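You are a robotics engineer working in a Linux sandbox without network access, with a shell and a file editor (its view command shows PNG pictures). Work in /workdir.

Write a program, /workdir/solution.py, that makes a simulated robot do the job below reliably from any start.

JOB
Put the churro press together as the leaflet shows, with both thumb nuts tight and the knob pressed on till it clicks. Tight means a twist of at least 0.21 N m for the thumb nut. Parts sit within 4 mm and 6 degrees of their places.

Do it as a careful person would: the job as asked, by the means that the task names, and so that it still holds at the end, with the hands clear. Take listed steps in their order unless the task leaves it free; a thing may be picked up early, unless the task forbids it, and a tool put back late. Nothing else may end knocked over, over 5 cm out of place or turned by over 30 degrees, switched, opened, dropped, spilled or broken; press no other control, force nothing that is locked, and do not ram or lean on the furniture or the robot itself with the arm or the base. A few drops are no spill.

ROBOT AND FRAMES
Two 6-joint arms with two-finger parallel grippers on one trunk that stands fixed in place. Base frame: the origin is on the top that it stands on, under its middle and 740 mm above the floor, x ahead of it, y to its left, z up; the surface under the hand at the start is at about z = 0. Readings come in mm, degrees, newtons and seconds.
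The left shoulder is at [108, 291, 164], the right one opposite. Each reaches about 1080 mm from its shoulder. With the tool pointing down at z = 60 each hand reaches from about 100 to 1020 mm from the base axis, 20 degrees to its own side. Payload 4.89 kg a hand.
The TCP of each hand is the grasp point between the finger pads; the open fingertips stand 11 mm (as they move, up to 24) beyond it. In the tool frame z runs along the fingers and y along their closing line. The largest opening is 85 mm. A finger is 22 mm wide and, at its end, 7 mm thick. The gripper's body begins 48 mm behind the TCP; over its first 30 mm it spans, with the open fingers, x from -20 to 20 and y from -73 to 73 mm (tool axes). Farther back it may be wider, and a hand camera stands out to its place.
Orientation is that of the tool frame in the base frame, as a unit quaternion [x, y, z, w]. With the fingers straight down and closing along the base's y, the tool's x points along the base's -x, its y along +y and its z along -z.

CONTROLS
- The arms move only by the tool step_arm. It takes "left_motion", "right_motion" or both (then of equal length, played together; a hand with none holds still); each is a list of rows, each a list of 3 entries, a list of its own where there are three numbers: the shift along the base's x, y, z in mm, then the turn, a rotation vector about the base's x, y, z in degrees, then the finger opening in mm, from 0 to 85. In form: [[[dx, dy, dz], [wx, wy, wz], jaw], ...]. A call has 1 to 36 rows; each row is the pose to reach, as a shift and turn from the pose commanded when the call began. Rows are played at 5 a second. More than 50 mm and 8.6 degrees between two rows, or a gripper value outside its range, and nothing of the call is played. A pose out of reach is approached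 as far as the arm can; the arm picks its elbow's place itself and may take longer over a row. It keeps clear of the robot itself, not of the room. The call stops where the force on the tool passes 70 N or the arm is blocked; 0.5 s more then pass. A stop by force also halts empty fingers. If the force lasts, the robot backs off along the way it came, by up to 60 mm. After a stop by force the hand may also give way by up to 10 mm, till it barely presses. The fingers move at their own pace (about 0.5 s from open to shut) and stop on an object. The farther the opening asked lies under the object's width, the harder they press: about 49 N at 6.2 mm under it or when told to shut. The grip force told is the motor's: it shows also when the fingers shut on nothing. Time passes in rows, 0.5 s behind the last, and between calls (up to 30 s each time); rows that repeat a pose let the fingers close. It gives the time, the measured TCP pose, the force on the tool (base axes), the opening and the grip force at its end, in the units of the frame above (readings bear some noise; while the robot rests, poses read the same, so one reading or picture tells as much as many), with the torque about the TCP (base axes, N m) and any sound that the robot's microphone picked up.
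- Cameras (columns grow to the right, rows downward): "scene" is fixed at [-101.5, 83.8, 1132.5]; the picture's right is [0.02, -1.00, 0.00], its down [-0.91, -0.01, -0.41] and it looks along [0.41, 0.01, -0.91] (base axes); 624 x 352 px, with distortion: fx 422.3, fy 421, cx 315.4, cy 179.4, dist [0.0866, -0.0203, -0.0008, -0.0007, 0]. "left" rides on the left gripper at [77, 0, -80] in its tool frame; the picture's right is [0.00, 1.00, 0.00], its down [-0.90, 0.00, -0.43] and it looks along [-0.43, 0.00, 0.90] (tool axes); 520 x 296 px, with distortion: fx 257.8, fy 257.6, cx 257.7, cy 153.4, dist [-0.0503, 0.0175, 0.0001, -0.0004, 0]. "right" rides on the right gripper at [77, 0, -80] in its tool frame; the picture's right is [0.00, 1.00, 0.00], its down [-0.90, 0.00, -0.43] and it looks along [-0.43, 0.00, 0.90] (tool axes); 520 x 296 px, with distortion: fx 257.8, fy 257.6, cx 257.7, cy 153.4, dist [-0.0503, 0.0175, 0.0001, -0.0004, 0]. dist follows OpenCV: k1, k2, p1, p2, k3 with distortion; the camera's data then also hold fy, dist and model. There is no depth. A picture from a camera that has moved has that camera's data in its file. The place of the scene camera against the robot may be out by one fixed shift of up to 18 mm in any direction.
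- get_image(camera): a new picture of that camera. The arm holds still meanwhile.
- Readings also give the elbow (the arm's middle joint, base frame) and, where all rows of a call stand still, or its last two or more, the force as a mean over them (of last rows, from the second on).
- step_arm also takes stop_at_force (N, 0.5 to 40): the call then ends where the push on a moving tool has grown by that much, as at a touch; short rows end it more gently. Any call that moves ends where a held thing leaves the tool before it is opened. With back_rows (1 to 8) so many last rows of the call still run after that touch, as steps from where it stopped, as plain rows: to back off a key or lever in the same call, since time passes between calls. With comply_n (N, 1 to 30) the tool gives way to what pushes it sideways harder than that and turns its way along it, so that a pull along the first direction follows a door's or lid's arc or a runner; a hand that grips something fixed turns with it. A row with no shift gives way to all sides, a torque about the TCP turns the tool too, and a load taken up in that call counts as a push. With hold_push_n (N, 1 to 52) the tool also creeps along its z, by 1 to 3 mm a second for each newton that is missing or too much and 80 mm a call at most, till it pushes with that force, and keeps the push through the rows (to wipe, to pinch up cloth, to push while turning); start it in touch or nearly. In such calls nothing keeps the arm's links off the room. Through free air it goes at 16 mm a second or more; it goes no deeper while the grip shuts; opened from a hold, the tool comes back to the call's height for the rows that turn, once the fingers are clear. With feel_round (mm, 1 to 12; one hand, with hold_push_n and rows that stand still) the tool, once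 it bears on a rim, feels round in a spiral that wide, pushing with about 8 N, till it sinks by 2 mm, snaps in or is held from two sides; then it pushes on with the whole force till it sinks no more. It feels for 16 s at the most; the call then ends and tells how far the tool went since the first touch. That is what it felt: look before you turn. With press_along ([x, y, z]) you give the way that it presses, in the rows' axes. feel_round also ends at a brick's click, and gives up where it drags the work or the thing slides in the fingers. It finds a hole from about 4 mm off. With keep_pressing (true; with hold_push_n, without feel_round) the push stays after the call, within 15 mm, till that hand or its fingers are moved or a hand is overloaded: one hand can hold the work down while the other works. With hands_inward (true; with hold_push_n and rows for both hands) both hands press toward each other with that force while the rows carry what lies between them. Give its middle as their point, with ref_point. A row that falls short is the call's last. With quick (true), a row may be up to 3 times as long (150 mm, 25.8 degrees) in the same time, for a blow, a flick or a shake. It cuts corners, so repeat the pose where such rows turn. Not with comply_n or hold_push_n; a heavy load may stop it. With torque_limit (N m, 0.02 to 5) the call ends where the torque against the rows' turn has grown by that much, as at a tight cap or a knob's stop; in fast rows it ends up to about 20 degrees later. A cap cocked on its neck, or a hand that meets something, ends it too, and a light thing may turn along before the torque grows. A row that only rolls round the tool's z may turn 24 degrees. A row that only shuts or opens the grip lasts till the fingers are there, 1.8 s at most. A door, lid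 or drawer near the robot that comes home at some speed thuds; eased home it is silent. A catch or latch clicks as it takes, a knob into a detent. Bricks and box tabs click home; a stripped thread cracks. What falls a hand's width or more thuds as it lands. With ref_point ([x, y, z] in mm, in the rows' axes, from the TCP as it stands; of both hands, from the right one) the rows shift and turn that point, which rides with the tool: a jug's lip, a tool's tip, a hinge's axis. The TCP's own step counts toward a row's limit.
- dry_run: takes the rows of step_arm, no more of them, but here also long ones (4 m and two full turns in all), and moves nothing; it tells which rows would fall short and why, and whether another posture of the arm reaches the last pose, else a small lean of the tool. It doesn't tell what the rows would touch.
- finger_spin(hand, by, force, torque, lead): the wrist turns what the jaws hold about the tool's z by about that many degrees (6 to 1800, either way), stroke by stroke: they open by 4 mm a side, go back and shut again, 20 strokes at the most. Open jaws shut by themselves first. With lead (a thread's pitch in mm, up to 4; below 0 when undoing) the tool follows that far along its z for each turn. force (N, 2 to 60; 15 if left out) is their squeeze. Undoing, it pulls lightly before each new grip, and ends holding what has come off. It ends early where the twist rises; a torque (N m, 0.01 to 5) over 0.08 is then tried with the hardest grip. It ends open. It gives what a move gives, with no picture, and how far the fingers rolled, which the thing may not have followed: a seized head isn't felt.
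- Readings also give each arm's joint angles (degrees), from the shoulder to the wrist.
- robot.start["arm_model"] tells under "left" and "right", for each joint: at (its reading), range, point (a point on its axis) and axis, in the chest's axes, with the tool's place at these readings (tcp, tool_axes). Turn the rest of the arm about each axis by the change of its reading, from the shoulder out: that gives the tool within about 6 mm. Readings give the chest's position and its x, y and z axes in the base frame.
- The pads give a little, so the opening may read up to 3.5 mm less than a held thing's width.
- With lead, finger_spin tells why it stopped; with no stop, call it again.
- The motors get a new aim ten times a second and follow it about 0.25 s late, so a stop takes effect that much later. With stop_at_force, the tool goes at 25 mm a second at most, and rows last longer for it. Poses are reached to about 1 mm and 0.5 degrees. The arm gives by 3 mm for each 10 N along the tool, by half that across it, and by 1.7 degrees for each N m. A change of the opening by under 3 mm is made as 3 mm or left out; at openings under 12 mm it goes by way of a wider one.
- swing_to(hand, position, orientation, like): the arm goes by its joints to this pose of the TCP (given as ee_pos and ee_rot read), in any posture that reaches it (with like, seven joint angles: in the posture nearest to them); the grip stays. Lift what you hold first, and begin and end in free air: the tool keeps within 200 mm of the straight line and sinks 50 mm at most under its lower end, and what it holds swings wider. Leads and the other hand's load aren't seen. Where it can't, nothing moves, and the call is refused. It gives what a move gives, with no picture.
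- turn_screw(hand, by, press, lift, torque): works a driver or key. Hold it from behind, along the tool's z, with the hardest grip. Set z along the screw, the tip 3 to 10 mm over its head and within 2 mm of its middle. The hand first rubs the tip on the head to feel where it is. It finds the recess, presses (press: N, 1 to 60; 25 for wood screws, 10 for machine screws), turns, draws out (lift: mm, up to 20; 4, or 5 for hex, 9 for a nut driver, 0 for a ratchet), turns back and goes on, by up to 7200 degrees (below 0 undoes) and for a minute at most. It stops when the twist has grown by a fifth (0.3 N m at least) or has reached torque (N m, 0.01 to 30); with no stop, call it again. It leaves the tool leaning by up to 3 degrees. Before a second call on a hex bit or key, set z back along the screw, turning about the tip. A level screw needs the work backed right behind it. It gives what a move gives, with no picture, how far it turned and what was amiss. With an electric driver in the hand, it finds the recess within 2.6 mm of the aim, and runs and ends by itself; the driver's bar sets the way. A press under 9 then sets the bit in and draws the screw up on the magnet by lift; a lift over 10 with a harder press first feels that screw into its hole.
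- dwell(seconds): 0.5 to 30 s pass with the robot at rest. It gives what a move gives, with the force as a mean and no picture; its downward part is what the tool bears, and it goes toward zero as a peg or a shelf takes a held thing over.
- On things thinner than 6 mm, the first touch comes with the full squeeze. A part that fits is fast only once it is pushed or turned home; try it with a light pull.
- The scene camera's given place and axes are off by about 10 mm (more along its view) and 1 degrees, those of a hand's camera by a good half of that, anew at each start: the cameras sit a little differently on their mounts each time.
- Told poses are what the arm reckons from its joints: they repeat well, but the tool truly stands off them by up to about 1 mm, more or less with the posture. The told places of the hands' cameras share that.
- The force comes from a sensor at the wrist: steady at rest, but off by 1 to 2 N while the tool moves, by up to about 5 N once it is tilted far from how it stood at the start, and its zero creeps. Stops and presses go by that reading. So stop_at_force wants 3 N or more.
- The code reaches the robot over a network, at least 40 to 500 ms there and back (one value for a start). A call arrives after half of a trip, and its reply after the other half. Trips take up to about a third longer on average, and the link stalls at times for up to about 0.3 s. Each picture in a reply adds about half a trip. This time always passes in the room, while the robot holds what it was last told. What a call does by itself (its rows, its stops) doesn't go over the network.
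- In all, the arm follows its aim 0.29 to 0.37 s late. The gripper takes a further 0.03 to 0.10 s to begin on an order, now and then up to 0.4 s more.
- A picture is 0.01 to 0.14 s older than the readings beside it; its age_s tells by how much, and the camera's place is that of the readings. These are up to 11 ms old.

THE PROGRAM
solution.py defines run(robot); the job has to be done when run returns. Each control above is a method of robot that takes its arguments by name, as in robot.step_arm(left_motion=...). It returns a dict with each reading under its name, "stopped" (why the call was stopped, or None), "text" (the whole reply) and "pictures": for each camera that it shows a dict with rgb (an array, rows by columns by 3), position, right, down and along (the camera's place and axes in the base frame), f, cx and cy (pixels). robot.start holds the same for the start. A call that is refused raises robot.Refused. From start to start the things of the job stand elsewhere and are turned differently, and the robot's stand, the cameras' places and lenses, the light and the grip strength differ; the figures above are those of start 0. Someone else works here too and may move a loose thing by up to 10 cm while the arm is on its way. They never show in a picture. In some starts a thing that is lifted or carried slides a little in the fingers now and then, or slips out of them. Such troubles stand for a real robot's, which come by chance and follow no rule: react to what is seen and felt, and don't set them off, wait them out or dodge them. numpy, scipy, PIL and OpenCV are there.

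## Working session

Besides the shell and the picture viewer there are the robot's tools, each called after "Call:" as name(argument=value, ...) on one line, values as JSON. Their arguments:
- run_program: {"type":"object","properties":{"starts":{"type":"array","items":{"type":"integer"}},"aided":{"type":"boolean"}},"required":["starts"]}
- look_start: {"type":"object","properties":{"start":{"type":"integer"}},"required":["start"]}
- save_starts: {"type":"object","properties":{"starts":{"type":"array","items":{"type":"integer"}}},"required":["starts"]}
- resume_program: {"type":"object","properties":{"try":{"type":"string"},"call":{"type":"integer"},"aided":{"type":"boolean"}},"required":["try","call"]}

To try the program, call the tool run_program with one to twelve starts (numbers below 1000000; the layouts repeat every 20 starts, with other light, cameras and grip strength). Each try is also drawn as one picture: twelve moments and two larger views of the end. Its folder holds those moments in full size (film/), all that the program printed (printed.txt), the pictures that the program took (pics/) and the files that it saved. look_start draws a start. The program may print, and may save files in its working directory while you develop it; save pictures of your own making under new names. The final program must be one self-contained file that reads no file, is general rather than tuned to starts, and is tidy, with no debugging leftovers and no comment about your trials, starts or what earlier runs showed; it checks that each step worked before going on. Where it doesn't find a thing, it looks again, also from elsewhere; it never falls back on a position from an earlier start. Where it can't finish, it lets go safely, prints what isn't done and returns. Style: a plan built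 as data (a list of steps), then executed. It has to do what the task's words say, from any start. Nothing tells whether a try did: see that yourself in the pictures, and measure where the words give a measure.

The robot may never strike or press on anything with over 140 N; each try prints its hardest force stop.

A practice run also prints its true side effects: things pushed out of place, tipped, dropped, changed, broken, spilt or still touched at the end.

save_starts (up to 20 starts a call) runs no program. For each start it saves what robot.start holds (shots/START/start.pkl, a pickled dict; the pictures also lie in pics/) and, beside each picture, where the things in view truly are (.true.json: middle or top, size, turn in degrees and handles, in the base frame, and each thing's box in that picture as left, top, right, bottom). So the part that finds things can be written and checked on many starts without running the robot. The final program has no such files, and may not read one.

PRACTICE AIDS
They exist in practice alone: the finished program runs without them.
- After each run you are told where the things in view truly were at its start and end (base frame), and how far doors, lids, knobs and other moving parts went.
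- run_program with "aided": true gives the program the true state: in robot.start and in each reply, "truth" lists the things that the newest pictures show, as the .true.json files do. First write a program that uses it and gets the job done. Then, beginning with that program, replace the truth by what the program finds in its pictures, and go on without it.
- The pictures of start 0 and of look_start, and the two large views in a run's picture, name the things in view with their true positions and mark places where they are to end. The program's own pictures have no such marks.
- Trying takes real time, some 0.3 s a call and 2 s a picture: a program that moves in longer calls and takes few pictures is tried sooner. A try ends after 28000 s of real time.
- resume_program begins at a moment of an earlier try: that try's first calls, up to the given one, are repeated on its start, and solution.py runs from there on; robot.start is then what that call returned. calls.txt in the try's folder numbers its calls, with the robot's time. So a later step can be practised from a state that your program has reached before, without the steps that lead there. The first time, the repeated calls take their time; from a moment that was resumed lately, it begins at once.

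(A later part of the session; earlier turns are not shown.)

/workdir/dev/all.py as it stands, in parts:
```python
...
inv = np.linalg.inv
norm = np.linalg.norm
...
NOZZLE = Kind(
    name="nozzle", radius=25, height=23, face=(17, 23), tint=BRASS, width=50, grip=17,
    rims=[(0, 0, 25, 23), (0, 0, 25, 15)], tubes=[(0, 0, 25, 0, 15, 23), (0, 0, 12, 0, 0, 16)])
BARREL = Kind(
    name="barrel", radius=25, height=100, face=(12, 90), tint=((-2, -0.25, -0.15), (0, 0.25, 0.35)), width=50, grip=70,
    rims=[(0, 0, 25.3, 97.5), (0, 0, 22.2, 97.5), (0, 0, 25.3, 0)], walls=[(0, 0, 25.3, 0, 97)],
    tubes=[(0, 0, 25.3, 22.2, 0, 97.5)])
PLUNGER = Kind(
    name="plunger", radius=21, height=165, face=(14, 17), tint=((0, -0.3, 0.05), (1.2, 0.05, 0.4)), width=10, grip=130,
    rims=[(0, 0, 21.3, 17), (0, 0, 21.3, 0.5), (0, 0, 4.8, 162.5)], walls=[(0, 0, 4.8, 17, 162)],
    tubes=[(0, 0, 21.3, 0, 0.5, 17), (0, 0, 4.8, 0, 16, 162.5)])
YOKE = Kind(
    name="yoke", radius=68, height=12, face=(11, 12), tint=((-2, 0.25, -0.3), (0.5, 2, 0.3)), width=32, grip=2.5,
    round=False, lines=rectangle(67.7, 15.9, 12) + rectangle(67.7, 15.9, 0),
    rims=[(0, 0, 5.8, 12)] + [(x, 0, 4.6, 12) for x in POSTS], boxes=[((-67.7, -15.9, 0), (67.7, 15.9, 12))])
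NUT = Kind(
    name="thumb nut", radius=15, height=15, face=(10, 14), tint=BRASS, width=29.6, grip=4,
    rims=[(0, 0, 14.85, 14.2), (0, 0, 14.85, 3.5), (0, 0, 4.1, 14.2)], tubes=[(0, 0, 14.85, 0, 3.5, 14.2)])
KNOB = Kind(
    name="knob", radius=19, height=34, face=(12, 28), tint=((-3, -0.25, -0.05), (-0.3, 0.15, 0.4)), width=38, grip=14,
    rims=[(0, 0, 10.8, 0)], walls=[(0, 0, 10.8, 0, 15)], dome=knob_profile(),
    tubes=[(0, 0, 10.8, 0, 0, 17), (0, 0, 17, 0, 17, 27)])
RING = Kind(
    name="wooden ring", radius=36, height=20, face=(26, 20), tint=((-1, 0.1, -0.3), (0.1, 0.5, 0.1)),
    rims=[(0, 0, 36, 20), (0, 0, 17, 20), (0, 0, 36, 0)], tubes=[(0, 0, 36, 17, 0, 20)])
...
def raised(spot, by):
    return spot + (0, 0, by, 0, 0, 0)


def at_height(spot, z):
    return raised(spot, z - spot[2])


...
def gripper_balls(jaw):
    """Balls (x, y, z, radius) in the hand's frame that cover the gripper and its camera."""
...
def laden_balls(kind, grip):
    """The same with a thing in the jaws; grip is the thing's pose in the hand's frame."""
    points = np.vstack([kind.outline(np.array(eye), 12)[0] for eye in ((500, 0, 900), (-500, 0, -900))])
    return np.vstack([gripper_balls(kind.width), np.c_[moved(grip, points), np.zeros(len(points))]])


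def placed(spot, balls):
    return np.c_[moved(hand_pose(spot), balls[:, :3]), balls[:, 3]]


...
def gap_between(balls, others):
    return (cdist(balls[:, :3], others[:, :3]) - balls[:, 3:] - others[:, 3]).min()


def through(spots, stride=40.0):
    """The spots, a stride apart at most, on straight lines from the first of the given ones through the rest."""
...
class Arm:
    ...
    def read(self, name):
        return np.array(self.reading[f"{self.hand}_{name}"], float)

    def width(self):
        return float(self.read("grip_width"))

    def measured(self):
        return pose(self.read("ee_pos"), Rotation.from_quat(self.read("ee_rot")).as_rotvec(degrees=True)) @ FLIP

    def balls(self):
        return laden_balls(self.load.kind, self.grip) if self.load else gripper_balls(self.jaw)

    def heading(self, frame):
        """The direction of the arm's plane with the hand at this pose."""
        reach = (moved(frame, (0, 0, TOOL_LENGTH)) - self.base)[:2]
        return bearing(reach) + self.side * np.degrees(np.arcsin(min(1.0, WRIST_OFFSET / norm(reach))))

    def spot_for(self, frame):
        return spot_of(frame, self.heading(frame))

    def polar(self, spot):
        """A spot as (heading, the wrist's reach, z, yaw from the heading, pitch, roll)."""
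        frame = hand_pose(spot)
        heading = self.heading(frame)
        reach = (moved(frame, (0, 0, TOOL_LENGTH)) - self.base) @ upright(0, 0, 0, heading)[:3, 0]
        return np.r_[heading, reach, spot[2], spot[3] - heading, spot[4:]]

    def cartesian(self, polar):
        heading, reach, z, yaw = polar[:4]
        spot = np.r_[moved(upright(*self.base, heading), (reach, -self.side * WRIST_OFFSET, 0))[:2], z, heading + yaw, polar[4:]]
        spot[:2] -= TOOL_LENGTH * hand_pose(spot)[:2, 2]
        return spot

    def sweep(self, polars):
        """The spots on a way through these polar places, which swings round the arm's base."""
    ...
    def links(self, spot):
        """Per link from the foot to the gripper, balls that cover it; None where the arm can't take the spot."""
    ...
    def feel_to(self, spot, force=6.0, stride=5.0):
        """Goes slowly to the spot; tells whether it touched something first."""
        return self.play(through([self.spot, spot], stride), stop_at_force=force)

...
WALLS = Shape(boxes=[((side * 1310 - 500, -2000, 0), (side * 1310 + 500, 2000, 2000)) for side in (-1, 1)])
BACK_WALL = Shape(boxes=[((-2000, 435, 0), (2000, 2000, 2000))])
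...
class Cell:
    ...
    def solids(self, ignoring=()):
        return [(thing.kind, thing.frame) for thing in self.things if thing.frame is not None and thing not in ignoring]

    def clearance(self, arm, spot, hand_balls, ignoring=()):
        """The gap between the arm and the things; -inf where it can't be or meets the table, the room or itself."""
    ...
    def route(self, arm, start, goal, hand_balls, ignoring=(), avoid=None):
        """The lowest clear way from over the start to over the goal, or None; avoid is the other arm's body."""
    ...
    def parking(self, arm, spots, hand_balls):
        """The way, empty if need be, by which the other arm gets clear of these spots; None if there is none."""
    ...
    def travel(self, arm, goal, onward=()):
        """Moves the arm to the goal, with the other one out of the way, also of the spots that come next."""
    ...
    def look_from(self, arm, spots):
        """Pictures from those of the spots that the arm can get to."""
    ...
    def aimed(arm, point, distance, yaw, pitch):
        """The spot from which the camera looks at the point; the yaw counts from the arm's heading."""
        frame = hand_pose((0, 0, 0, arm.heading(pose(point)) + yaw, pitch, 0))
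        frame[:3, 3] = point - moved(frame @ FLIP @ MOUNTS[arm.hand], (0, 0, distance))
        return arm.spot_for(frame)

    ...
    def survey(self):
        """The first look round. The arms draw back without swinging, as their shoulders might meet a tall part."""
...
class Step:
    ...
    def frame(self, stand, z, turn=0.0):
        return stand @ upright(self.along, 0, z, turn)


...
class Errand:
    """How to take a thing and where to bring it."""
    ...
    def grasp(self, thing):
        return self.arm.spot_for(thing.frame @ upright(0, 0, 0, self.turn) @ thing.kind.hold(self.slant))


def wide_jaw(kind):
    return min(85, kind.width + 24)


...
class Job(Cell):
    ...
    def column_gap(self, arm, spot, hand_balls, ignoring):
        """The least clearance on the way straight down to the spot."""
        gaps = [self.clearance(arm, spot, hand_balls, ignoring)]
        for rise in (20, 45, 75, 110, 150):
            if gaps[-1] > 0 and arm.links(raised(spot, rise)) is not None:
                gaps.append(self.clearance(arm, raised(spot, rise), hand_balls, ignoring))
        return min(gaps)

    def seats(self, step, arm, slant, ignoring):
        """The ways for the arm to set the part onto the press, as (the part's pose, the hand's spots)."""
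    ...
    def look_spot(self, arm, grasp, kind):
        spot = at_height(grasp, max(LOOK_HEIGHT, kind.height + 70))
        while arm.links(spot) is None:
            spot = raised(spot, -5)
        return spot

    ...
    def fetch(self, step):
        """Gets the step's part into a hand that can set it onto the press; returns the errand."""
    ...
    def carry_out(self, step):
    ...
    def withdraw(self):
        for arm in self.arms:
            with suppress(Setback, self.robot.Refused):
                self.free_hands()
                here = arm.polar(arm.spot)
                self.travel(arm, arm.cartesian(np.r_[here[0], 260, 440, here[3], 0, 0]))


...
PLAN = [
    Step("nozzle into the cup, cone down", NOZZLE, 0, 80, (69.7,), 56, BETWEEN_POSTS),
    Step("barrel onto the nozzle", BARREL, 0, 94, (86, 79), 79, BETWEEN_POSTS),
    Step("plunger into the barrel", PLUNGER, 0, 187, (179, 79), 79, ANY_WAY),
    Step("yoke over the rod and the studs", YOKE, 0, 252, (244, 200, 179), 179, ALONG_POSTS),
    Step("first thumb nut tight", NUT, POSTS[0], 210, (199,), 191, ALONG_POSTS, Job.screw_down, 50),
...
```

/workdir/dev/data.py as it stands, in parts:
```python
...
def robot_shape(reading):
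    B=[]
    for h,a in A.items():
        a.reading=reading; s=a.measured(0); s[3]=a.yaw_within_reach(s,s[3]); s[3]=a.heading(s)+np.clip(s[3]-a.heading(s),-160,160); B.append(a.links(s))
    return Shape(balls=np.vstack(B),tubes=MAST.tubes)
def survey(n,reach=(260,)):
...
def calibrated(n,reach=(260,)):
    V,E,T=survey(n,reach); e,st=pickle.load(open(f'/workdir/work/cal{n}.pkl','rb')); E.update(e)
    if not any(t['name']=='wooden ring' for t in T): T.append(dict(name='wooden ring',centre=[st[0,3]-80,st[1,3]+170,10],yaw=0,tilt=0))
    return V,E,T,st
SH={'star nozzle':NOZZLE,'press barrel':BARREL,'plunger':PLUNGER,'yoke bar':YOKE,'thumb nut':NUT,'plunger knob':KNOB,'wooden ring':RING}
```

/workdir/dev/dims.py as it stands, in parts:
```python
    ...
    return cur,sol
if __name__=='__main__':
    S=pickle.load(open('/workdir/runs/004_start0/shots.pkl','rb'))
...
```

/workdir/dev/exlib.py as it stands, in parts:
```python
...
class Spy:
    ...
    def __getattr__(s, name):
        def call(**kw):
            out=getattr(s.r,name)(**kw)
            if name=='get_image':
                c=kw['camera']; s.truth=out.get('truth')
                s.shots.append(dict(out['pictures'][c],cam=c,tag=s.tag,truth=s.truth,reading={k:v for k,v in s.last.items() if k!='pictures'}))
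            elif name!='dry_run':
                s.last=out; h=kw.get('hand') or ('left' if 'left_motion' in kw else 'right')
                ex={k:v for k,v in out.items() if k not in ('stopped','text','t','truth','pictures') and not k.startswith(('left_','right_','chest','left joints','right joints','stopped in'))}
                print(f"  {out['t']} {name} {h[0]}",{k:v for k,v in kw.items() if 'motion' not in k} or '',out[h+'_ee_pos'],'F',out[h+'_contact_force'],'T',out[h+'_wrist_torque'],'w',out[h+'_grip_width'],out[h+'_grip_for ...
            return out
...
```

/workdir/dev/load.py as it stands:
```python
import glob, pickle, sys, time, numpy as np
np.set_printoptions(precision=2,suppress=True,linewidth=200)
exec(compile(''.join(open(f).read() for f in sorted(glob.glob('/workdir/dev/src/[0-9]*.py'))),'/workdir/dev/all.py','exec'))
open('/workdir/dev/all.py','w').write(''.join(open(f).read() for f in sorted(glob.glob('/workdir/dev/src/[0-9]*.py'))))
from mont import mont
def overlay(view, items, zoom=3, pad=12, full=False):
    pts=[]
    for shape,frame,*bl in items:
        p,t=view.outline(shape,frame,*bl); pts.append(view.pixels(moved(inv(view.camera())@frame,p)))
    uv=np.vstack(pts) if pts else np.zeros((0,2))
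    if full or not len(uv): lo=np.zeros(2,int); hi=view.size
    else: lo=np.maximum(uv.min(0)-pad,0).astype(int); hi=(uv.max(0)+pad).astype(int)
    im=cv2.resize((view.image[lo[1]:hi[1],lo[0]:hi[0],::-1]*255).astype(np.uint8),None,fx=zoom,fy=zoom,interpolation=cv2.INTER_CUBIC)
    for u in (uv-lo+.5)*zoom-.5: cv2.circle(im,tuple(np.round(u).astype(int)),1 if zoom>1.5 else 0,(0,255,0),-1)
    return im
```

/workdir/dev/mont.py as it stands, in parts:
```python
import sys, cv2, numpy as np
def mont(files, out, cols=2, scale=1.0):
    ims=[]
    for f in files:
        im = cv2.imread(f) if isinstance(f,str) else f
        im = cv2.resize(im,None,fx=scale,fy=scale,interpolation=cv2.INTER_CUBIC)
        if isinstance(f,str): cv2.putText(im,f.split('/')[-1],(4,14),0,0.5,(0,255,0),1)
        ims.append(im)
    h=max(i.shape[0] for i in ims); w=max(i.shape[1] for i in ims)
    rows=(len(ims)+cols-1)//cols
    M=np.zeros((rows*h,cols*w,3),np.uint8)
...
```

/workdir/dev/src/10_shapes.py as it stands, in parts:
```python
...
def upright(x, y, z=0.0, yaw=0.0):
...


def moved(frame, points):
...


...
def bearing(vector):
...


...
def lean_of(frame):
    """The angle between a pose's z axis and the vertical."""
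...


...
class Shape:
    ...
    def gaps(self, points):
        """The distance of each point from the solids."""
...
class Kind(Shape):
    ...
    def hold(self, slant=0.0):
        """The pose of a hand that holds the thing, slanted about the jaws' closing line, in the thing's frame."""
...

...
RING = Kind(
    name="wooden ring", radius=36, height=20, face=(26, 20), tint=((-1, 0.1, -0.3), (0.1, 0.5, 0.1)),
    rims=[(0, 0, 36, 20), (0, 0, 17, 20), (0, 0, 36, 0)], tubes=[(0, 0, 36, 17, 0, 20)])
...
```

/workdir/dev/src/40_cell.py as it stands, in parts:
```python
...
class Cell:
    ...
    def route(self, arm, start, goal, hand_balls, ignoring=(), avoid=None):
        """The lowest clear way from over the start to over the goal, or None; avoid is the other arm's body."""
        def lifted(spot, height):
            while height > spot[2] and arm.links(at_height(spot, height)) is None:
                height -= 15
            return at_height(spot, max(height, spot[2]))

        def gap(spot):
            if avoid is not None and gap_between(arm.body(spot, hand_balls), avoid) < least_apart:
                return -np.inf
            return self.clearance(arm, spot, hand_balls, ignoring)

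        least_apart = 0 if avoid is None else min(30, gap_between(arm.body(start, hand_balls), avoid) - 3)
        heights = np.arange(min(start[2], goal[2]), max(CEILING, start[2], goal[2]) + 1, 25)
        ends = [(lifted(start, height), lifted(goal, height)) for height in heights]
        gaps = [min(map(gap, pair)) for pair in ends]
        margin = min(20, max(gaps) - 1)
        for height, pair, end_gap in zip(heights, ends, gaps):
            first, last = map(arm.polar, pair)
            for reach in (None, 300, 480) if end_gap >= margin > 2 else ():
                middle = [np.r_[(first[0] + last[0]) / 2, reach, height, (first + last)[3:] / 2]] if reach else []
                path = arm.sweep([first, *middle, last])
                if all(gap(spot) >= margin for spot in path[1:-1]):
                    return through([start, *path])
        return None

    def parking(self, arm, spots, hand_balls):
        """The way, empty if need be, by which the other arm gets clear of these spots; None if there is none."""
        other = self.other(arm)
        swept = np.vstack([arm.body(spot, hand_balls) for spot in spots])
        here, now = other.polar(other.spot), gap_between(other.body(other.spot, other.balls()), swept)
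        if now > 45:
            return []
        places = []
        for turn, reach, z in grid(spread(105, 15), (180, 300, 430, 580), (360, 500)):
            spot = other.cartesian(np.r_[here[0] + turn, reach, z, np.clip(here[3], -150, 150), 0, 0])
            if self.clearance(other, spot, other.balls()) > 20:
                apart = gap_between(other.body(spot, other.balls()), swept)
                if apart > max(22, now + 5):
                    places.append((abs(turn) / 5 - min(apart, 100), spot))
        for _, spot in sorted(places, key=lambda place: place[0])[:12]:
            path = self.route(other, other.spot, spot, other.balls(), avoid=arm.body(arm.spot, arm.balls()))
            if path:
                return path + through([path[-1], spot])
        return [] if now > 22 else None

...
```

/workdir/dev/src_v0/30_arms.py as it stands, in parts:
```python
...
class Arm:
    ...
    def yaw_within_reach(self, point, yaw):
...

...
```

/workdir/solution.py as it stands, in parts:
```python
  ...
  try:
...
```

```bash
cd /workdir/dev; cat > fixdata.py <<'EOF'
import re
s=open('data.py').read()
s=s.replace("""        a.reading=reading; s=a.measured(0); s[3]=a.yaw_within_reach(s,s[3]); s[3]=a.heading(s)+np.clip(s[3]-a.heading(s),-160,160); B.append(a.links(s))
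""","""        a.reading=reading; s=a.spot_for(a.measured()); p=a.polar(s); p[3]=np.clip(p[3],-160,160); B+=list(a.links(a.cartesian(p)) or ())
""")
open('data.py','w').write(s)
EOF
python fixdata.py; cat > mk_layouts.py <<'EOF'
from data import *
L={}
for n in range(20):
    V,E,T,st=calibrated(n)
    d=glob.glob(f'/workdir/runs/*_start{100+n}')[0]
    start=pickle.load(open(d+'/start.pkl','rb')); start.pop('pictures',None)
    L[n]=dict(start=start,T=T,stand=st)
    print(n,st[:2,3],[(t['name'][:9],round(t['centre'][0]),round(t['centre'][1]),round(t.get('tilt',0))) for t in T])
pickle.dump(L,open('/workdir/work/layouts.pkl','wb'))
print([t for t in L[0]['T'] if t['name']=='leaflet'])
print({k:v for k,v in L[0]['start'].items() if k not in('truth','text','arm_model')})
EOF
OMP_NUM_THREADS=1 python mk_layouts.py
```

```text
0 [259.34  50.66] [('star nozz', 288, 293, 0), ('press bar', 308, -115, 0), ('plunger', 304, 215, 0), ('yoke bar', 15, -195, 0), ('thumb nut', 251, -255, 0), ('thumb nut', 377, 12, 0), ('plunger k', 104, -47, 0), ('leaflet', 546, 27, 0), ('wooden ri', 179, 221, 0)]
1 [361.69 151.29] [('star nozz', 359, 283, 0), ('press bar', 409, 440, 0), ('plunger', 118, 278, 0), ('yoke bar', 484, 130, 0), ('thumb nut', 252, 197, 0), ('thumb nut', 412, -120, 0), ('plunger k', 210, -195, 0), ('leaflet', 659, 141, 0), ('wooden ri', 280, 320, 0)]
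2 [359.67   0.88] [('star nozz', 415, 188, 0), ('press bar', 357, -154, 0), ('plunger', 458, 287, 0), ('yoke bar', 493, -193, 0), ('thumb nut', 221, -136, 0), ('thumb nut', 230, -215, 0), ('plunger k', 354, -445, 0), ('leaflet', 630, 90, 0), ('wooden ri', 280, 170, 0)]
3 [ 361.03 -151.14] [('star nozz', 252, -84, 0), ('press bar', 490, -182, 0), ('plunger', 293, 187, 0), ('yoke bar', 261, -552, 0), ('thumb nut', 452, -33, 0), ('thumb nut', 445, -363, 0), ('plunger k', 213, -263, 0), ('leaflet', 668, -124, 0), ('wooden ri', 280, 20, 0)]
4 [359.52  49.94] [('star nozz', 243, 123, 0), ('press bar', 426, 467, 0), ('plunger', 515, 181, 0), ('yoke bar', 187, -311, 0), ('thumb nut', 254, -105, 0), ('thumb nut', 459, -112, 0), ('plunger k', 390, -200, 0), ('leaflet', 664, 0, 0), ('wooden ri', 280, 220, 0)]
5 [358.76 100.89] [('star nozz', 351, 528, 0), ('press bar', 167, 170, 0), ('plunger', 166, 322, 0), ('yoke bar', 162, -97, 0), ('thumb nut', 202, -210, 0), ('thumb nut', 438, -10, 0), ('plunger k', 197, 82, 0), ('leaflet', 643, 100, 0), ('wooden ri', 280, 270, 0)]
6 [307.21  99.26] [('star nozz', 87, 204, 0), ('press bar', 215, 48, 0), ('yoke bar', 352, -308, 0), ('thumb nut', 438, 87, 0), ('thumb nut', 213, -89, 0), ('plunger k', 269, -148, 0), ('leaflet', 590, 87, 0), ('plunger', 227, 411, 0), ('wooden ri', 227, 269, 0)]
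7 [310.43 100.62] [('star nozz', 46, 212, 0), ('press bar', 148, 154, 0), ('plunger', 251, 350, 0), ('yoke bar', 315, -125, 0), ('thumb nut', 398, 6, 0), ('thumb nut', 534, -64, 0), ('plunger k', 218, -30, 0), ('leaflet', 610, 195, 0), ('wooden ri', 230, 270, 0)]
8 [260.46  51.47] [('star nozz', 328, 264, 0), ('press bar', 104, 47, 0), ('plunger', 408, 168, 0), ('yoke bar', 208, -193, 0), ('thumb nut', 337, -240, 0), ('thumb nut', 95, -97, 0), ('plunger k', 288, -127, 0), ('leaflet', 550, 123, 0), ('wooden ri', 180, 220, 0)]
9 [308.56 100.05] [('star nozz', 429, 129, 0), ('press bar', 183, 75, 0), ('plunger', 185, 190, 0), ('yoke bar', 416, -86, 0), ('thumb nut', 307, -221, 0), ('thumb nut', 322, -30, 0), ('plunger k', 235, -42, 0), ('leaflet', 589, 44, 0), ('wooden ri', 230, 270, 0)]
10 [358.87 -50.72] [('star nozz', 217, -234, 0), ('press bar', 202, 187, 0), ('plunger', 275, 316, 0), ('yoke bar', 375, -264, 0), ('thumb nut', 150, -130, 0), ('thumb nut', 417, -156, 0), ('plunger k', 359, -427, 0), ('leaflet', 668, 43, 0), ('wooden ri', 280, 120, 0)]
11 [260.07 150.07] [('star nozz', 360, 418, 0), ('press bar', 117, 83, 0), ('plunger', 267, 305, 0), ('yoke bar', 411, 141, 0), ('thumb nut', 210, -126, 0), ('thumb nut', 353, -28, 0), ('plunger k', 102, -7, 0), ('leaflet', 567, 191, 0), ('wooden ri', 180, 320, 0)]
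12 [359.45  50.21] [('star nozz', 391, 417, 0), ('press bar', 484, 107, 0), ('plunger', 423, 310, 0), ('yoke bar', 219, 26, 0), ('thumb nut', 449, -135, 0), ('thumb nut', 263, -155, 0), ('plunger k', 387, -102, 0), ('leaflet', 670, 17, 0), ('wooden ri', 280, 220, 0)]
13 [259.01  99.86] [('star nozz', 312, 232, 0), ('press bar', 329, -7, 0), ('plunger', 192, 417, 0), ('yoke bar', 124, 56, 0), ('thumb nut', 183, -182, 0), ('thumb nut', 411, 152, 0), ('plunger k', 245, -113, 0), ('leaflet', 555, 177, 0), ('wooden ri', 179, 270, 0)]
14 [359.33 100.29] [('star nozz', 479, 180, 0), ('press bar', 392, 230, 0), ('plunger', 362, 318, 0), ('yoke bar', 453, -88, 0), ('thumb nut', 308, -169, 0), ('thumb nut', 243, 70, 0), ('plunger k', 273, -322, 0), ('leaflet', 663, 170, 0), ('wooden ri', 280, 270, 0)]
15 [359.79  -1.87] [('star nozz', 374, -159, 0), ('press bar', 334, 351, 0), ('plunger', 396, 128, 0), ('yoke bar', 121, 2, 0), ('thumb nut', 365, -295, 0), ('thumb nut', 156, -142, 0), ('plunger k', 287, -422, 0), ('leaflet', 628, -47, 0), ('wooden ri', 280, 170, 0)]
16 [140.38  49.87] [('star nozz', 207, 237, 0), ('press bar', 137, -116, 0), ('plunger', 317, -275, 0), ('yoke bar', 47, 166, 0), ('thumb nut', 272, -16, 0), ('thumb nut', 293, 122, 0), ('plunger k', 325, 306, 0), ('wooden ri', 220, -120, 0)]
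17 [309.26  -0.52] [('star nozz', 239, 149, 16), ('press bar', 230, -111, 0), ('plunger', 429, 63, 0), ('yoke bar', 227, -237, 0), ('thumb nut', 389, -218, 0), ('thumb nut', 418, -58, 0), ('plunger k', 458, -351, 0), ('leaflet', 584, -54, 0), ('wooden ri', 192, 136, 0)]
18 [309.49  50.1 ] [('star nozz', 399, 154, 0), ('press bar', 196, 106, 0), ('plunger', 329, 281, 0), ('yoke bar', 193, -308, 0), ('thumb nut', 363, -70, 0), ('thumb nut', 102, -130, 0), ('plunger k', 229, -189, 0), ('leaflet', 580, -60, 0), ('wooden ri', 229, 220, 0)]
19 [259.38  -0.28] [('star nozz', 374, 115, 0), ('press bar', 87, 115, 0), ('plunger', 303, 339, 0), ('yoke bar', 388, -35, 0), ('thumb nut', 320, -214, 0), ('thumb nut', 173, -167, 0), ('plunger k', 163, -242, 0), ('leaflet', 549, -40, 0), ('wooden ri', 179, 170, 0)]
[{'name': 'leaflet', 'centre': [546.0, 27.0, 133.0], 'size': [420.0, 193.0, 265.0], 'yaw': -92.0, 'tilt': 0, 'foot_top_z': [0.0, 265.0]}]
{'stopped': None, 't': 0.0, 'left_ee_pos': [610.2, 355.2, 342.2], 'left_ee_rot': [0.0, 1.0, 0.0, 0.0], 'left_contact_force': [0.0, 0.0, 0.0], 'left_wrist_torque': [0.0, 0.0, 0.0], 'left_grip_width': 85.2, 'left_grip_force': 0.1, 'left_joint angles': [-7.3, 6.1, 0.0, 84.2, 90.4, 90.0, -7.2], 'left_elbow': [105.9, 419.0, 587.0], 'right_ee_pos': [556.2, -70.5, 386.6], 'right_ee_rot': [0.0, 1.0, 0.0, 0.0], 'right_contact_force': [0.0, 0.0, 0.0], 'right_wrist_torque': [0.0, 0.0, 0.0], 'right_grip_width': 85.2, 'right_grip_force': 0.1, 'right_joint angles': [22.4, 14.1, 0.0, 68.2, 82.3, 90.0, 22.4], 'right_elbow': [153.1, -374.1, 576.2], 'chest position': [-0.1, 0.2, 164.2], 'chest axes': [[1.0, 0.0, 0.0], [0.0, 1.0, 0.0], [0.0, 0.0, 1.0]], 'head pan, tilt': [1.4, 71.2]}
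```

```bash
cd /workdir/dev; cat > mock.py <<'EOF'
from load import *
import load, traceback
SH={'star nozzle':NOZZLE,'press barrel':BARREL,'plunger':PLUNGER,'yoke bar':YOKE,'thumb nut':NUT,'plunger knob':KNOB,'wooden ring':RING}
L=pickle.load(open('/workdir/work/layouts.pkl','rb'))
class Robot:
    class Refused(Exception): pass
    def __init__(s,start):
        s.start=dict(start); s.state=dict(start); s.calls=0; s.rows=0; s.width={}; s.touch=None
    def step_arm(s,**kw):
        h='left' if 'left_motion' in kw else 'right'; rows=kw[h+'_motion']; s.calls+=1; s.rows+=len(rows)
        assert 1<=len(rows)<=36
        p=np.zeros(3); r=Rotation.identity()
        for d,w,j in rows:
            q=Rotation.from_rotvec(w,degrees=True); a=(q*r.inv()).as_rotvec(degrees=True)
            roll=norm(np.subtract(d,p))<1 and norm(a[:2])<0.5
            assert norm(np.subtract(d,p))<=50 and (norm(a)<=8.6 or roll and norm(a)<24),(d,p,a)
            p=np.array(d); r=q
        st=dict(s.state); st[h+'_ee_pos']=np.add(st[h+'_ee_pos'],p); st[h+'_ee_rot']=(r*Rotation.from_quat(st[h+'_ee_rot'])).as_quat()
        st[h+'_grip_width']=max(rows[-1][2],s.width.get(h,0)); st['text']=''; st['stopped']=None
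        s.state=st; return st
class Mock(Job):
    def __init__(s,n,jitter=0):
        s.lay=L[n]; super().__init__(Robot(s.lay['start'])); s.log=[]; s.pics=0; s.jitter=jitter; s.rng=np.random.default_rng(n+100*jitter)
    def look(s,arm): s.pics+=1
    def find_stand(s,views): s.stand.frame=s.lay['stand']; s.room.append((WALLS,s.stand.frame))
    def find_things(s,views):
        s.log.append(f'views{len(views)}')
        lf=[t for t in s.lay['T'] if t['name']=='leaflet']
        s.leaflet.frame=upright(*lf[0]['centre'][:2],0,lf[0]['yaw']) if lf else upright(-176,74,0,90)
        behind = moved(inv(s.stand.frame), s.leaflet.frame[:3, 3])[1] > 0
        s.room.append((BACK_WALL, s.stand.frame @ upright(0, 0, 0, 0 if behind else 180)))
        for t in s.lay['T']:
            if t['name'] in SH:
                th=next(x for x in s.things if x.kind is SH[t['name']] and x.frame is None); th.frame=upright(*t['centre'][:2],0,t['yaw'])
    def calibrate_closely(s,arm):
        point=moved(s.stand.frame,(0,0,90)); d=310 if s.parts[2].fixed else 265
        v=s.look_from(arm,[s.aimed(arm,point,d,*l) for l in ((-100, 0), (-20, -20), (30, 10), (110, -10), (0, 0))]); s.log.append(f'cal{arm.hand[0]}{len(v)}'); arm.stand=s.stand.frame
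    def sight(s,arm,thing,doubt):
        s.robot.width[arm.hand]=thing.kind.width; s.pics+=1; return None,None
    def check_lean(s,*a): pass
    def check_grip(s,arm): s.pics+=1
    def pick(s,thing,e):
        s.log.append(f'{thing.kind.name[:7]}:{e.arm.hand[0]}'+(f'/{e.slant}' if e.slant else '')+('P' if e.parking else '')); super().pick(thing,e)
    def let_go(s,arm,frame,fixed=False):
        s.robot.width[arm.hand]=0; super().let_go(arm,frame,fixed)
    def put_down(s,arm,goal):
        s.log.append(f'->{goal[:2,3].round()}')
        s.travel(arm, raised(arm.spot_for(goal @ inv(arm.grip)), 30)); arm.feel_to(arm.spot_for(goal @ inv(arm.grip))); s.let_go(arm,goal)
    def insert(s,arm,step,turn):
        s.travel(arm, arm.spot_for(step.frame(arm.stand, step.hover, turn) @ inv(arm.grip)))
        arm.feel_to(arm.spot_for(step.frame(arm.stand, step.catches[-1], turn) @ inv(arm.grip))); return arm.stand
    def attempt(s,step):
        e=s.fetch(step); arm=e.arm
        turn = bearing(e.goal[:, 0]) - bearing(s.stand.frame[:, 0])
        s.insert(arm,step,turn); s.let_go(arm, step.frame(s.stand.frame, step.seat), fixed=True)
def go(n):
    t=time.time(); m=Mock(n)
    try:
        m.survey()
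        for st in PLAN: m.carry_out(st)
        m.withdraw(); res='ok'
    except (GiveUp,Setback) as e: res=f'FAIL {e}'
    print(n,res,f'{time.time()-t:.0f}s calls{m.robot.calls} rows{m.robot.rows} pics{m.pics}',' '.join(m.log),flush=True); return m
if __name__=='__main__':
    for n in sys.argv[1:]: go(int(n))
EOF
export OMP_NUM_THREADS=1; timeout 500 python mock.py 0 2>&1 | tail -30
```

```text
0 ok 9s calls139 rows1190 pics48 views10 call5 nozzle:l barrel:lP plunger:l yoke:lP thumb n:lP calr5 thumb n:r knob:lP
```

```bash
cd /workdir/dev; export OMP_NUM_THREADS=1; (timeout 550 python mock.py 1 2 3 4 5 6 7 8 9 > /tmp/a.txt 2>&1 &  timeout 550 python mock.py 10 11 12 13 14 15 16 17 18 19 > /tmp/b.txt 2>&1; wait); cat /tmp/a.txt /tmp/b.txt | uniq -c | cut -c1-330
```

```text
      1 1 ok 11s calls150 rows1242 pics52 views10 calr5 nozzle:r plunger:rP ->[162. 112.] call5 barrel:l plunger:rP yoke:r thumb n:lP thumb n:rP knob:r
      1 2 ok 7s calls134 rows1138 pics48 views10 call5 nozzle:l barrel:lP plunger:l calr5 yoke:r thumb n:r thumb n:r knob:r
      1 3 ok 8s calls136 rows1128 pics48 views10 calr5 nozzle:r barrel:r plunger:rP yoke:r call5 thumb n:l thumb n:rP knob:r
      1 4 ok 9s calls136 rows1151 pics48 views10 call5 nozzle:l barrel:l plunger:l yoke:lP calr5 thumb n:r thumb n:r knob:r
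      1 5 ok 10s calls150 rows1205 pics52 views10 plunger:rP ->[399. 261.] call5 nozzle:l barrel:l plunger:l yoke:l thumb n:l calr5 thumb n:r knob:lP
      1 6 ok 37s calls136 rows1167 pics48 views10 call5 nozzle:l barrel:l calr5 plunger:rP yoke:r thumb n:r thumb n:r knob:r
      1 7 ok 102s calls144 rows1130 pics47 views10 nozzle:l/-25 ->[150.  61.] calr5 nozzle:r barrel:rP plunger:r yoke:r thumb n:r thumb n:r knob:r
      1 8 ok 7s calls134 rows1066 pics48 views10 call5 nozzle:l barrel:l plunger:l yoke:lP thumb n:l thumb n:l calr5 knob:r
      1 9 ok 7s calls134 rows1066 pics48 views10 call5 nozzle:l barrel:l plunger:l yoke:l thumb n:lP calr5 thumb n:r knob:r
      1 10 ok 6s calls129 rows1066 pics43 views10 calr5 nozzle:r barrel:rP plunger:r yoke:r thumb n:r thumb n:r knob:r
      1 11 ok 11s calls129 rows1001 pics43 views10 calr5 nozzle:rP barrel:r plunger:r yoke:r thumb n:r thumb n:r knob:r
      1 12 ok 7s calls134 rows1110 pics48 views10 call5 nozzle:l barrel:l plunger:l yoke:l thumb n:l calr5 thumb n:r knob:r
      1 13 ok 7s calls142 rows1093 pics47 views10 call5 nozzle:l barrel:l plunger:l/-25 ->[339. 300.] plunger:l yoke:l thumb n:lP thumb n:l knob:l
      1 14 ok 7s calls127 rows1060 pics43 views10 call5 nozzle:l barrel:l plunger:l yoke:l thumb n:lP thumb n:l knob:lP
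      1 15 ok 6s calls143 rows1133 pics47 views10 calr5 nozzle:r barrel:rP plunger:r yoke:r/25 ->[160.  38.] yoke:r thumb n:r thumb n:r knob:r
     10 yoke over the rod and the studs: neither hand can get at the yoke
      1 16 FAIL too many attempts failed 118s calls65 rows574 pics27 views10 calr5 nozzle:rP barrel:r plunger:r
      1 17 ok 7s calls133 rows1072 pics48 views10 call5 nozzle:l barrel:l plunger:l calr5 yoke:r thumb n:r thumb n:r knob:r
      1 18 ok 9s calls137 rows1153 pics48 views10 call5 nozzle:l barrel:l plunger:l yoke:lP calr5 thumb n:r thumb n:lP knob:rP
      1 19 ok 7s calls134 rows1102 pics48 views10 call5 nozzle:l barrel:l plunger:l calr5 yoke:r thumb n:r thumb n:r knob:lP
```

```bash
cd /workdir/dev; export OMP_NUM_THREADS=1; cat > m16.py <<'EOF'
from mock import *
m=Mock(16); m.survey()
print([t for t in m.lay['T'] if t['name']=='yoke bar'])
for st in PLAN[:3]: m.carry_out(st)
thing=m.parts[3]; kind=thing.kind; opened=gripper_balls(wide_jaw(kind))
for arm,slant,turn in product(m.arms,(0,25,-25,45,-45,60,-60),(0,180)):
    e=Errand(arm,turn,slant,None,None); g=e.grasp(thing)
    links=arm.links(g)
    if links is None: print(arm.hand,slant,turn,'nolinks',arm.polar(g)); continue
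    hand=placed(g,opened); balls=np.vstack([*links[1:],hand])
    print(arm.hand,slant,turn,arm.polar(g).round(),round(m.column_gap(arm,g,opened,[thing]),1),'floor',(hand[:,2]-hand[:,3]).min().round(1),'self',gap_between(hand, np.vstack(links[:5])).round(), gap_between(np.vstack(links[6:]), np.vstack(links[:3])).round(),
      'room',[(shape.gaps(moved(inv(frame), balls[:, :3])) - balls[:, 3]).min().round() for shape, frame in m.room],
      [(getattr(shape,'name','x')[:3],(shape.gaps(moved(inv(frame), balls[:, :3])) - balls[:, 3]).min().round()) for shape, frame in m.solids([thing]) if (shape.gaps(moved(inv(frame), balls[:, :3])) - balls[:, 3]).min()<20])
EOF
python m16.py 2>&1 | sed 's/np.float64//g'; ls ../runs/020_start116/ ../shots/16/pics
```

```text
[{'name': 'yoke bar', 'centre': [47.0, 166.0, 6.0], 'size': [136.0, 32.0, 12.0], 'yaw': 31.0, 'tilt': 0, 'foot_top_z': [0.0, 12.0]}]
left 0 0 [-61. 216.  26.  92.   0.   0.] 14.4 floor 5.7 self 101.0 49.0 room [(55.0), (260.0), (94.0)] [('x', (15.0))]
left 0 180 [-61. 216.  26. -88.   0.   0.] 14.4 floor 5.7 self 101.0 49.0 room [(74.0), (260.0), (94.0)] [('x', (15.0))]
left 25 0 [-85. 300.  24. 116.  25.   0.] 15.7 floor 2.5 self 81.0 111.0 room [(28.0), (362.0), (142.0)] [('x', (17.0)), ('x', (16.0))]
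left 25 180 nolinks [ -28.59  166.     24.44 -120.41   25.      0.  ]
left -25 0 nolinks [-28.59 166.    24.44  59.59 -25.     0.  ]
left -25 180 [-85. 300.  24. -64. -25.   0.] 16.7 floor 2.5 self 62.0 111.0 room [(28.0), (362.0), (142.0)] [('x', (17.0))]
left 45 0 [-96. 365.  21. 127.  45.   0.] -inf floor -0.1 self 59.0 163.0 room [(10.0), (362.0), (135.0)] [('x', (18.0)), ('x', (-20.0))]
left 45 180 nolinks [  -9.06  168.48   20.66 -139.94   45.      0.  ]
left -45 0 nolinks [ -9.06 168.48  20.66  40.06 -45.     0.  ]
left -45 180 [-96. 365.  21. -53. -45.   0.] -inf floor -0.1 self 35.0 163.0 room [(10.0), (362.0), (135.0)] [('x', (18.0)), ('x', (-20.0))]
left 60 0 [-101.  402.   17.  132.   60.    0.] -inf floor -30.1 self 51.0 200.0 room [(11.0), (350.0), (102.0)] [('x', (19.0)), ('x', (-66.0))]
left 60 180 [  -1.  183.   17. -148.   60.    0.] -inf floor -30.1 self 26.0 32.0 room [(97.0), (378.0), (283.0)] [('x', (10.0))]
left -60 0 [ -1. 183.  17.  32. -60.   0.] -inf floor -1.8 self 6.0 32.0 room [(97.0), (378.0), (283.0)] [('x', (10.0))]
left -60 180 [-101.  402.   17.  -48.  -60.    0.] -inf floor -1.8 self 28.0 200.0 room [(11.0), (350.0), (102.0)] [('x', (19.0)), ('x', (-66.0))]
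right 0 0 [ 78. 571.  26. -47.   0.   0.] -25.3 floor 5.7 self 123.0 277.0 room [(25.0), (278.0), (146.0)] [('x', (15.0)), ('plu', (-17.0))]
right 0 180 [ 78. 571.  26. 133.   0.   0.] -25.3 floor 5.7 self 123.0 277.0 room [(25.0), (278.0), (146.0)] [('x', (15.0)), ('plu', (-17.0))]
right 25 0 [ 87. 523.  24. -56.  25.   0.] -inf floor 2.5 self 93.0 255.0 room [(-68.0), (278.0), (142.0)] [('x', (12.0)), ('x', (16.0)), ('bar', (18.0))]
right 25 180 [ 71. 634.  24. 140.  25.   0.] 12.4 floor 2.5 self 143.0 294.0 room [(63.0), (278.0), (151.0)] [('x', (12.0))]
right -25 0 [ 71. 634.  24. -40. -25.   0.] 12.4 floor 2.5 self 143.0 294.0 room [(63.0), (278.0), (151.0)] [('x', (12.0))]
right -25 180 [ 87. 523.  24. 124. -25.   0.] -inf floor 2.5 self 93.0 255.0 room [(-68.0), (278.0), (142.0)] [('x', (12.0)), ('bar', (18.0))]
right 45 0 [ 94. 502.  21. -63.  45.   0.] -inf floor -0.1 self 65.0 245.0 room [(-58.0), (267.0), (124.0)] [('x', (18.0)), ('x', (-25.0))]
right 45 180 [ 67. 683.  21. 144.  45.   0.] -inf floor -0.1 self 153.0 296.0 room [(36.0), (278.0), (154.0)] [('x', (12.0))]
right -45 0 [ 67. 683.  21. -36. -45.   0.] -inf floor -0.1 self 153.0 296.0 room [(36.0), (278.0), (154.0)] [('x', (12.0))]
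right -45 180 [ 94. 502.  21. 117. -45.   0.] -inf floor -0.1 self 65.0 245.0 room [(-58.0), (267.0), (124.0)] [('x', (18.0)), ('x', (-25.0))]
right 60 0 [ 99. 495.  17. -68.  60.   0.] -inf floor -30.1 self 41.0 249.0 room [(-83.0), (256.0), (98.0)] [('x', (19.0)), ('x', (-69.0))]
right 60 180 [ 65. 713.  17. 146.  60.   0.] -inf floor -30.1 self 158.0 296.0 room [(35.0), (278.0), (156.0)] [('x', (10.0))]
right -60 0 [ 65. 713.  17. -34. -60.   0.] -inf floor -1.8 self 158.0 296.0 room [(35.0), (278.0), (156.0)] [('x', (10.0))]
right -60 180 [ 99. 495.  17. 112. -60.   0.] -inf floor -1.8 self 41.0 249.0 room [(-83.0), (256.0), (98.0)] [('x', (19.0)), ('x', (-69.0))]
../runs/020_start116/:
calls.txt
film
film.png
log.txt
pics
printed.txt
shots.pkl
solution.py
start.pkl

../shots/16/pics:
000_left.json
000_left.png
000_left.true.json
000_right.json
000_right.png
000_right.true.json
000_scene.json
000_scene.png
000_scene.true.json
```

Call:
look_start(start=16)

```text
t: 0.0
left_ee_pos: [494.7, 418.2, 334.2]
left_ee_rot: [-0.002, 1.0, -0.001, -0.001]
left_contact_force: [0.0, 0.0, 0.0]
left_wrist_torque: [0.0, 0.0, 0.0]
left_grip_width: 85.2
left_grip_force: 0.1
left_joint angles: [-17.7, -10.6, 0.0, 101.4, 90.7, 90.0, -17.6]
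left_elbow: [-11.9, 388.9, 581.9]
right_ee_pos: [558.4, -57.1, 338.6]
right_ee_rot: [0.0, 1.0, 0.0, 0.0]
right_contact_force: [0.0, 0.0, 0.0]
right_wrist_torque: [0.0, 0.0, 0.0]
right_grip_width: 85.2
right_grip_force: 0.0
right_joint angles: [23.5, 14.9, 0.0, 74.2, 89.1, 90.0, 23.5]
right_elbow: [157.9, -370.2, 575.1]
chest position: [-0.0, 0.0, 164.1]
chest axes: [[1.0, 0.0, 0.0], [0.0, 1.0, 0.0], [0.0, 0.0, 1.0]]
pictures: runs/021_start16/pics/000_scene.png, runs/021_start16/pics/000_right.png, runs/021_start16/pics/000_left.png
```

View /workdir/runs/021_start16/pics/000_scene.png

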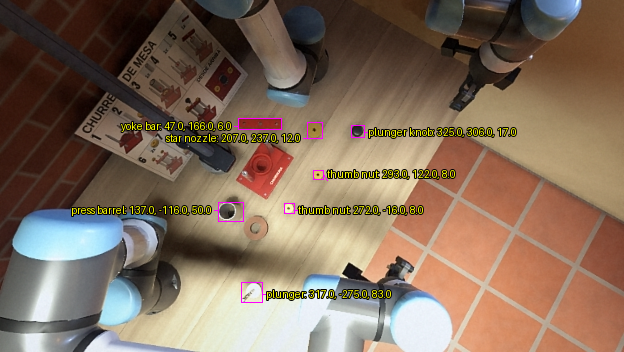

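```bash
cd /workdir/dev; export OMP_NUM_THREADS=1; cat > m16.py <<'EOF'
from mock import *
m=Mock(16); m.survey()
for st in PLAN[:3]: m.carry_out(st)
thing=m.parts[3]; kind=thing.kind; opened=gripper_balls(wide_jaw(kind))
print([a.polar(a.spot) for a in m.arms])
arm=m.arms[0]
for turn in (0,180):
    e=Errand(arm,turn,0,None,None); g=e.grasp(thing); ls=m.look_spot(arm,g,kind)
    ap=m.route(arm,arm.spot,ls,opened); print('approach',ap and len(ap), ls, [round(m.clearance(arm,raised(ls,h),opened)) if np.isfinite(m.clearance(arm,raised(ls,h),opened)) else None for h in range(0,250,25)])
    S=m.seats(PLAN[3],arm,0,[thing]); print(len(S))
    for goal,spots in S:
        c=m.route(arm,raised(g,35),spots[0],laden_balls(kind,inv(kind.hold(0))),[thing]); print('carry',c and len(c))
        if c and ap: p=m.parking(arm,ap+through([ap[-1],g,*c,*spots]),opened); print('park',p and len(p))
EOF
python m16.py 2>&1 | sed 's/np.float64//g'
```

```text
[array([-18.2, 430. , 500. , 150. ,   0. ,   0. ]), array([ 63.96, 457.59, 279.01, -18.93,   0.  ,   0.  ])]
approach None [ 47. 166. 235.  31.   0.   0.] [14, 14, 14, 14, 14, 14, 14, 14, 14, 14]
2
carry 22
carry 14
approach None [  47.  166.  235. -149.    0.    0.] [14, 14, 14, 14, 14, 14, 14, 14, 14, 14]
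2
carry 14
carry 37
```

```bash
cd /workdir/dev; export OMP_NUM_THREADS=1; cat >> m16.py <<'EOF'
def why(m,arm,g,opened,ign=()):
    links=arm.links(g)
    if links is None: return 'nolinks'
    hand=placed(g,opened); balls=np.vstack([*links[1:],hand])
    return (arm.polar(g).round(),'self',gap_between(hand, np.vstack(links[:5])).round(), gap_between(np.vstack(links[6:]), np.vstack(links[:3])).round(),
      'room',[(shape.gaps(moved(inv(frame), balls[:, :3])) - balls[:, 3]).min().round() for shape, frame in m.room],
      [(getattr(shape,'name','L' if shape is LEAFLET else 'S')[:3],(shape.gaps(moved(inv(frame), balls[:, :3])) - balls[:, 3]).min().round(),(shape.gaps(moved(inv(frame), balls[:, :3])) - balls[:, 3]).argmin()) for shape, frame in m.solids(ign) if (shape.gaps(moved(inv(frame), balls[:, :3])) - balls[:, 3]).min()<30])
e=Errand(arm,0,0,None,None); g=e.grasp(thing); ls=m.look_spot(arm,g,kind)
for s in arm.sweep([arm.polar(at_height(arm.spot,500)),arm.polar(at_height(ls,460))]): print(why(m,arm,s,opened))
print([len(l) for l in arm.links(arm.spot)])
EOF
python m16.py 2>&1 | sed 's/np.float64//g;s/np.int64//g' | tail -n +10
```

```text
(array([-18., 430., 500., 150.,   0.,   0.]), 'self', (123.0), (296.0), 'room', [(167.0), (378.0), (217.0)], [])
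(array([-21., 414., 497., 146.,   0.,   0.]), 'self', (122.0), (296.0), 'room', [(170.0), (370.0), (193.0)], [])
(array([-25., 397., 494., 141.,   0.,   0.]), 'self', (121.0), (296.0), 'room', [(173.0), (360.0), (171.0)], [])
(array([-28., 381., 491., 137.,   0.,   0.]), 'self', (120.0), (296.0), 'room', [(177.0), (349.0), (151.0)], [])
(array([-31., 364., 488., 132.,   0.,   0.]), 'self', (120.0), (296.0), 'room', [(182.0), (336.0), (132.0)], [])
(array([-35., 348., 485., 128.,   0.,   0.]), 'self', (119.0), (296.0), 'room', [(187.0), (322.0), (114.0)], [])
(array([-38., 331., 482., 123.,   0.,   0.]), 'self', (120.0), (296.0), 'room', [(193.0), (306.0), (99.0)], [])
(array([-41., 315., 478., 119.,   0.,   0.]), 'self', (120.0), (296.0), 'room', [(177.0), (290.0), (85.0)], [('L', (25.0), (4))])
(array([-45., 298., 475., 114.,   0.,   0.]), 'self', (120.0), (296.0), 'room', [(152.0), (273.0), (74.0)], [('L', (22.0), (4))])
(array([-48., 282., 472., 110.,   0.,   0.]), 'self', (121.0), (296.0), 'room', [(116.0), (255.0), (64.0)], [('L', (19.0), (4))])
(array([-51., 265., 469., 105.,   0.,   0.]), 'self', (122.0), (296.0), 'room', [(86.0), (237.0), (57.0)], [('L', (18.0), (4))])
(array([-54., 249., 466., 101.,   0.,   0.]), 'self', (123.0), (296.0), 'room', [(66.0), (218.0), (52.0)], [('L', (18.0), (4))])
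(array([-58., 233., 463.,  97.,   0.,   0.]), 'self', (123.0), (295.0), 'room', [(61.0), (199.0), (50.0)], [('L', (20.0), (4))])
(array([-61., 216., 460.,  92.,   0.,   0.]), 'self', (123.0), (294.0), 'room', [(71.0), (180.0), (50.0)], [('L', (22.0), (4))])
[5, 5, 12, 4, 13, 5, 4, 4]
```

```bash
cd /workdir/dev; python - <<'EOF'
s=open('src/40_cell.py').read()
old=s[s.index("        margin = min(20, max(gaps) - 1)"):s.index("    def parking(")]
new='''        for margin in sorted({min(wanted, max(gaps) - 1) for wanted in (20, 8, 3)}, reverse=True):
            for height, pair, end_gap in zip(heights, ends, gaps):
                first, last = map(arm.polar, pair)
                for reach in (None, 300, 480) if end_gap >= margin > 2 else ():
                    middle = [np.r_[(first[0] + last[0]) / 2, reach, height, (first + last)[3:] / 2]] if reach else []
                    path = arm.sweep([first, *middle, last])
                    if all(gap(spot) >= margin for spot in path[len(path) // 2:-1] + path[1:len(path) // 2]):
                        return through([start, *path])
        return None

'''
s=s.replace(old,new); open('src/40_cell.py','w').write(s)
EOF
cat > spy.txt <<'EOF'


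# ================================================================ development wrapper
import sys, pickle, time, traceback
np.set_printoptions(precision=1, suppress=True, linewidth=220)


class Spy:
    def __init__(s, r):
        s.r = r; s.start = r.start; s.Refused = r.Refused; s.shots = []; s.last = r.start; s.truth = r.start.get('truth'); s.n = 0

    def __getattr__(s, name):
        def call(**kw):
            out = getattr(s.r, name)(**kw); s.n += 1
            if name == 'get_image':
                c = kw['camera']; s.truth = out.get('truth')
                s.shots.append(dict(out['pictures'][c], cam=c, call=s.n, truth=s.truth, reading={k: v for k, v in s.last.items() if k not in ('pictures', 'truth', 'text', 'arm_model')}))
                print(f"  #{s.n} pic {len(s.shots) - 1} {c}")
            elif name != 'dry_run':
                s.last = out; h = kw.get('hand') or ('left' if 'left_motion' in kw else 'right')
                ex = {k: v for k, v in out.items() if k not in ('stopped', 'text', 't', 'truth', 'pictures') and not k.startswith(('left_', 'right_', 'chest', 'left joints', 'right joints', 'stopped in', 'head pan'))}
                print(f"  #{s.n} {out['t']} {h[0]} n{len(kw.get(h + '_motion', ()))}", {k: v for k, v in kw.items() if 'motion' not in k} or '', out[h + '_ee_pos'], 'F', out[h + '_contact_force'], 'T', out[h + '_wrist_torque'], 'w', out[h + '_grip_width'], out[h + '_grip_force'], (out['stopped'] or '')[:70], ex or '')
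            return out
        return call


NAMES = {'nozzle': 'star nozzle', 'barrel': 'press barrel', 'yoke': 'yoke bar', 'knob': 'plunger knob'}


def _true(job, kind, frame):
    T = [t for t in job.robot.truth or () if t['name'] == NAMES.get(kind.name, kind.name)]
    if not T or frame is None: return T and [(t['centre'], t['tilt']) for t in T]
    m = kind.middle(frame); t = min(T, key=lambda t: norm(t['centre'] - m))
    return f"err {m - t['centre']} tilt {t['tilt']} yaw {t['yaw']}"


def _f(frame):
    return None if frame is None else f"{frame[:3, 3]} y{bearing(frame[:, 0]):.1f} l{lean_of(frame):.1f}"


def _trace(owner, name, before=None, after=None):
    inner = owner[name] if isinstance(owner, dict) else getattr(owner, name)

    def outer(*a, **k):
        if before: print(name.upper(), before(*a, **k))
        t = time.process_time(); out = inner(*a, **k); t = time.process_time() - t
        if after: print(name.upper(), after(out, *a, **k), f'[{t:.0f}s]' if t > 3 else '')
        return out
    if isinstance(owner, dict): owner[name] = outer
    else: setattr(owner, name, outer)


_trace(globals(), 'refine', after=lambda m, views, shape, *a, **k: f"{getattr(shape, 'name', 'stand')} {_f(m.frame)} merit {m.merit:.2f} n{m.count}" if len(views) == 1 else '.')
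_trace(globals(), 'calibrate', after=lambda o, views, *a, **k: f"{views[0].hand} {len(views)} {o[0]} {_f(o[1].frame)} merit {o[1].merit:.2f} n{o[1].count}")
_trace(Cell, 'find_things', after=lambda o, job, views: f"{len(views)} views\n" + '\n'.join(f"    {getattr(t.kind, 'name', '-')} {_f(t.frame)}" for t in job.things))
_trace(Job, 'sight', after=lambda o, job, arm, thing, *a, **k: f"{thing.kind.name} {_true(job, thing.kind, thing.frame)}")
_trace(Job, 'check_grip', after=lambda o, job, arm, *a, **k: f"{_f(arm.grip)} nominal {inv(arm.load.kind.hold())[2, 3]:.1f} {_true(job, arm.load.kind, arm.measured() @ arm.grip)}")
_trace(Job, 'plan', after=lambda e, job, thing, *a, **k: f"{thing.kind.name} " + ('none' if e is None else f"{e.arm.hand} turn {e.turn} slant {e.slant} goal {_f(e.goal)} park {len(e.parking)}"))
_trace(Job, 'insert', before=lambda job, arm, step, turn: f"{step.words} {turn:.0f}", after=lambda o, job, arm, *a: f"bears at {_f(arm.measured() @ arm.grip)} stand {_f(o)}")
_run = run


def run(robot):
    real = sys.stdout; sys.stdout = open('log.txt', 'w', buffering=1); spy = Spy(robot)
    try: _run(spy)
    except Exception: traceback.print_exc(file=sys.stdout); print('CRASH', file=real)
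    finally:
        sys.stdout.close(); sys.stdout = real; pickle.dump(spy.shots, open('shots.pkl', 'wb'))
        print(''.join(l for l in open('log.txt') if l[0].islower() or l.startswith('Stop')), 'done', sum(l.startswith('Done') for l in open('log.txt')))
EOF
cat > build.py <<'EOF'
import sys,glob
s=''.join(open(f).read() for f in sorted(glob.glob('/workdir/dev/src/[0-9]*.py')))
if sys.argv[1]=='dev': s+=open('/workdir/dev/spy.txt').read()
compile(s,'solution.py','exec'); open('/workdir/solution.py','w').write(s); print(s.count('\n'),'lines')
EOF
export OMP_NUM_THREADS=1; python mock.py 16 7 | cut -c1-300; python build.py dev
```

```text
16 ok 10s calls142 rows1226 pics48 views10 calr5 nozzle:rP barrel:r plunger:r call5 yoke:l thumb n:rP thumb n:lP knob:l
7 ok 116s calls144 rows1130 pics47 views10 nozzle:l/-25 ->[150.  61.] calr5 nozzle:r barrel:rP plunger:r yoke:r thumb n:r thumb n:r knob:r
1436 lines
```

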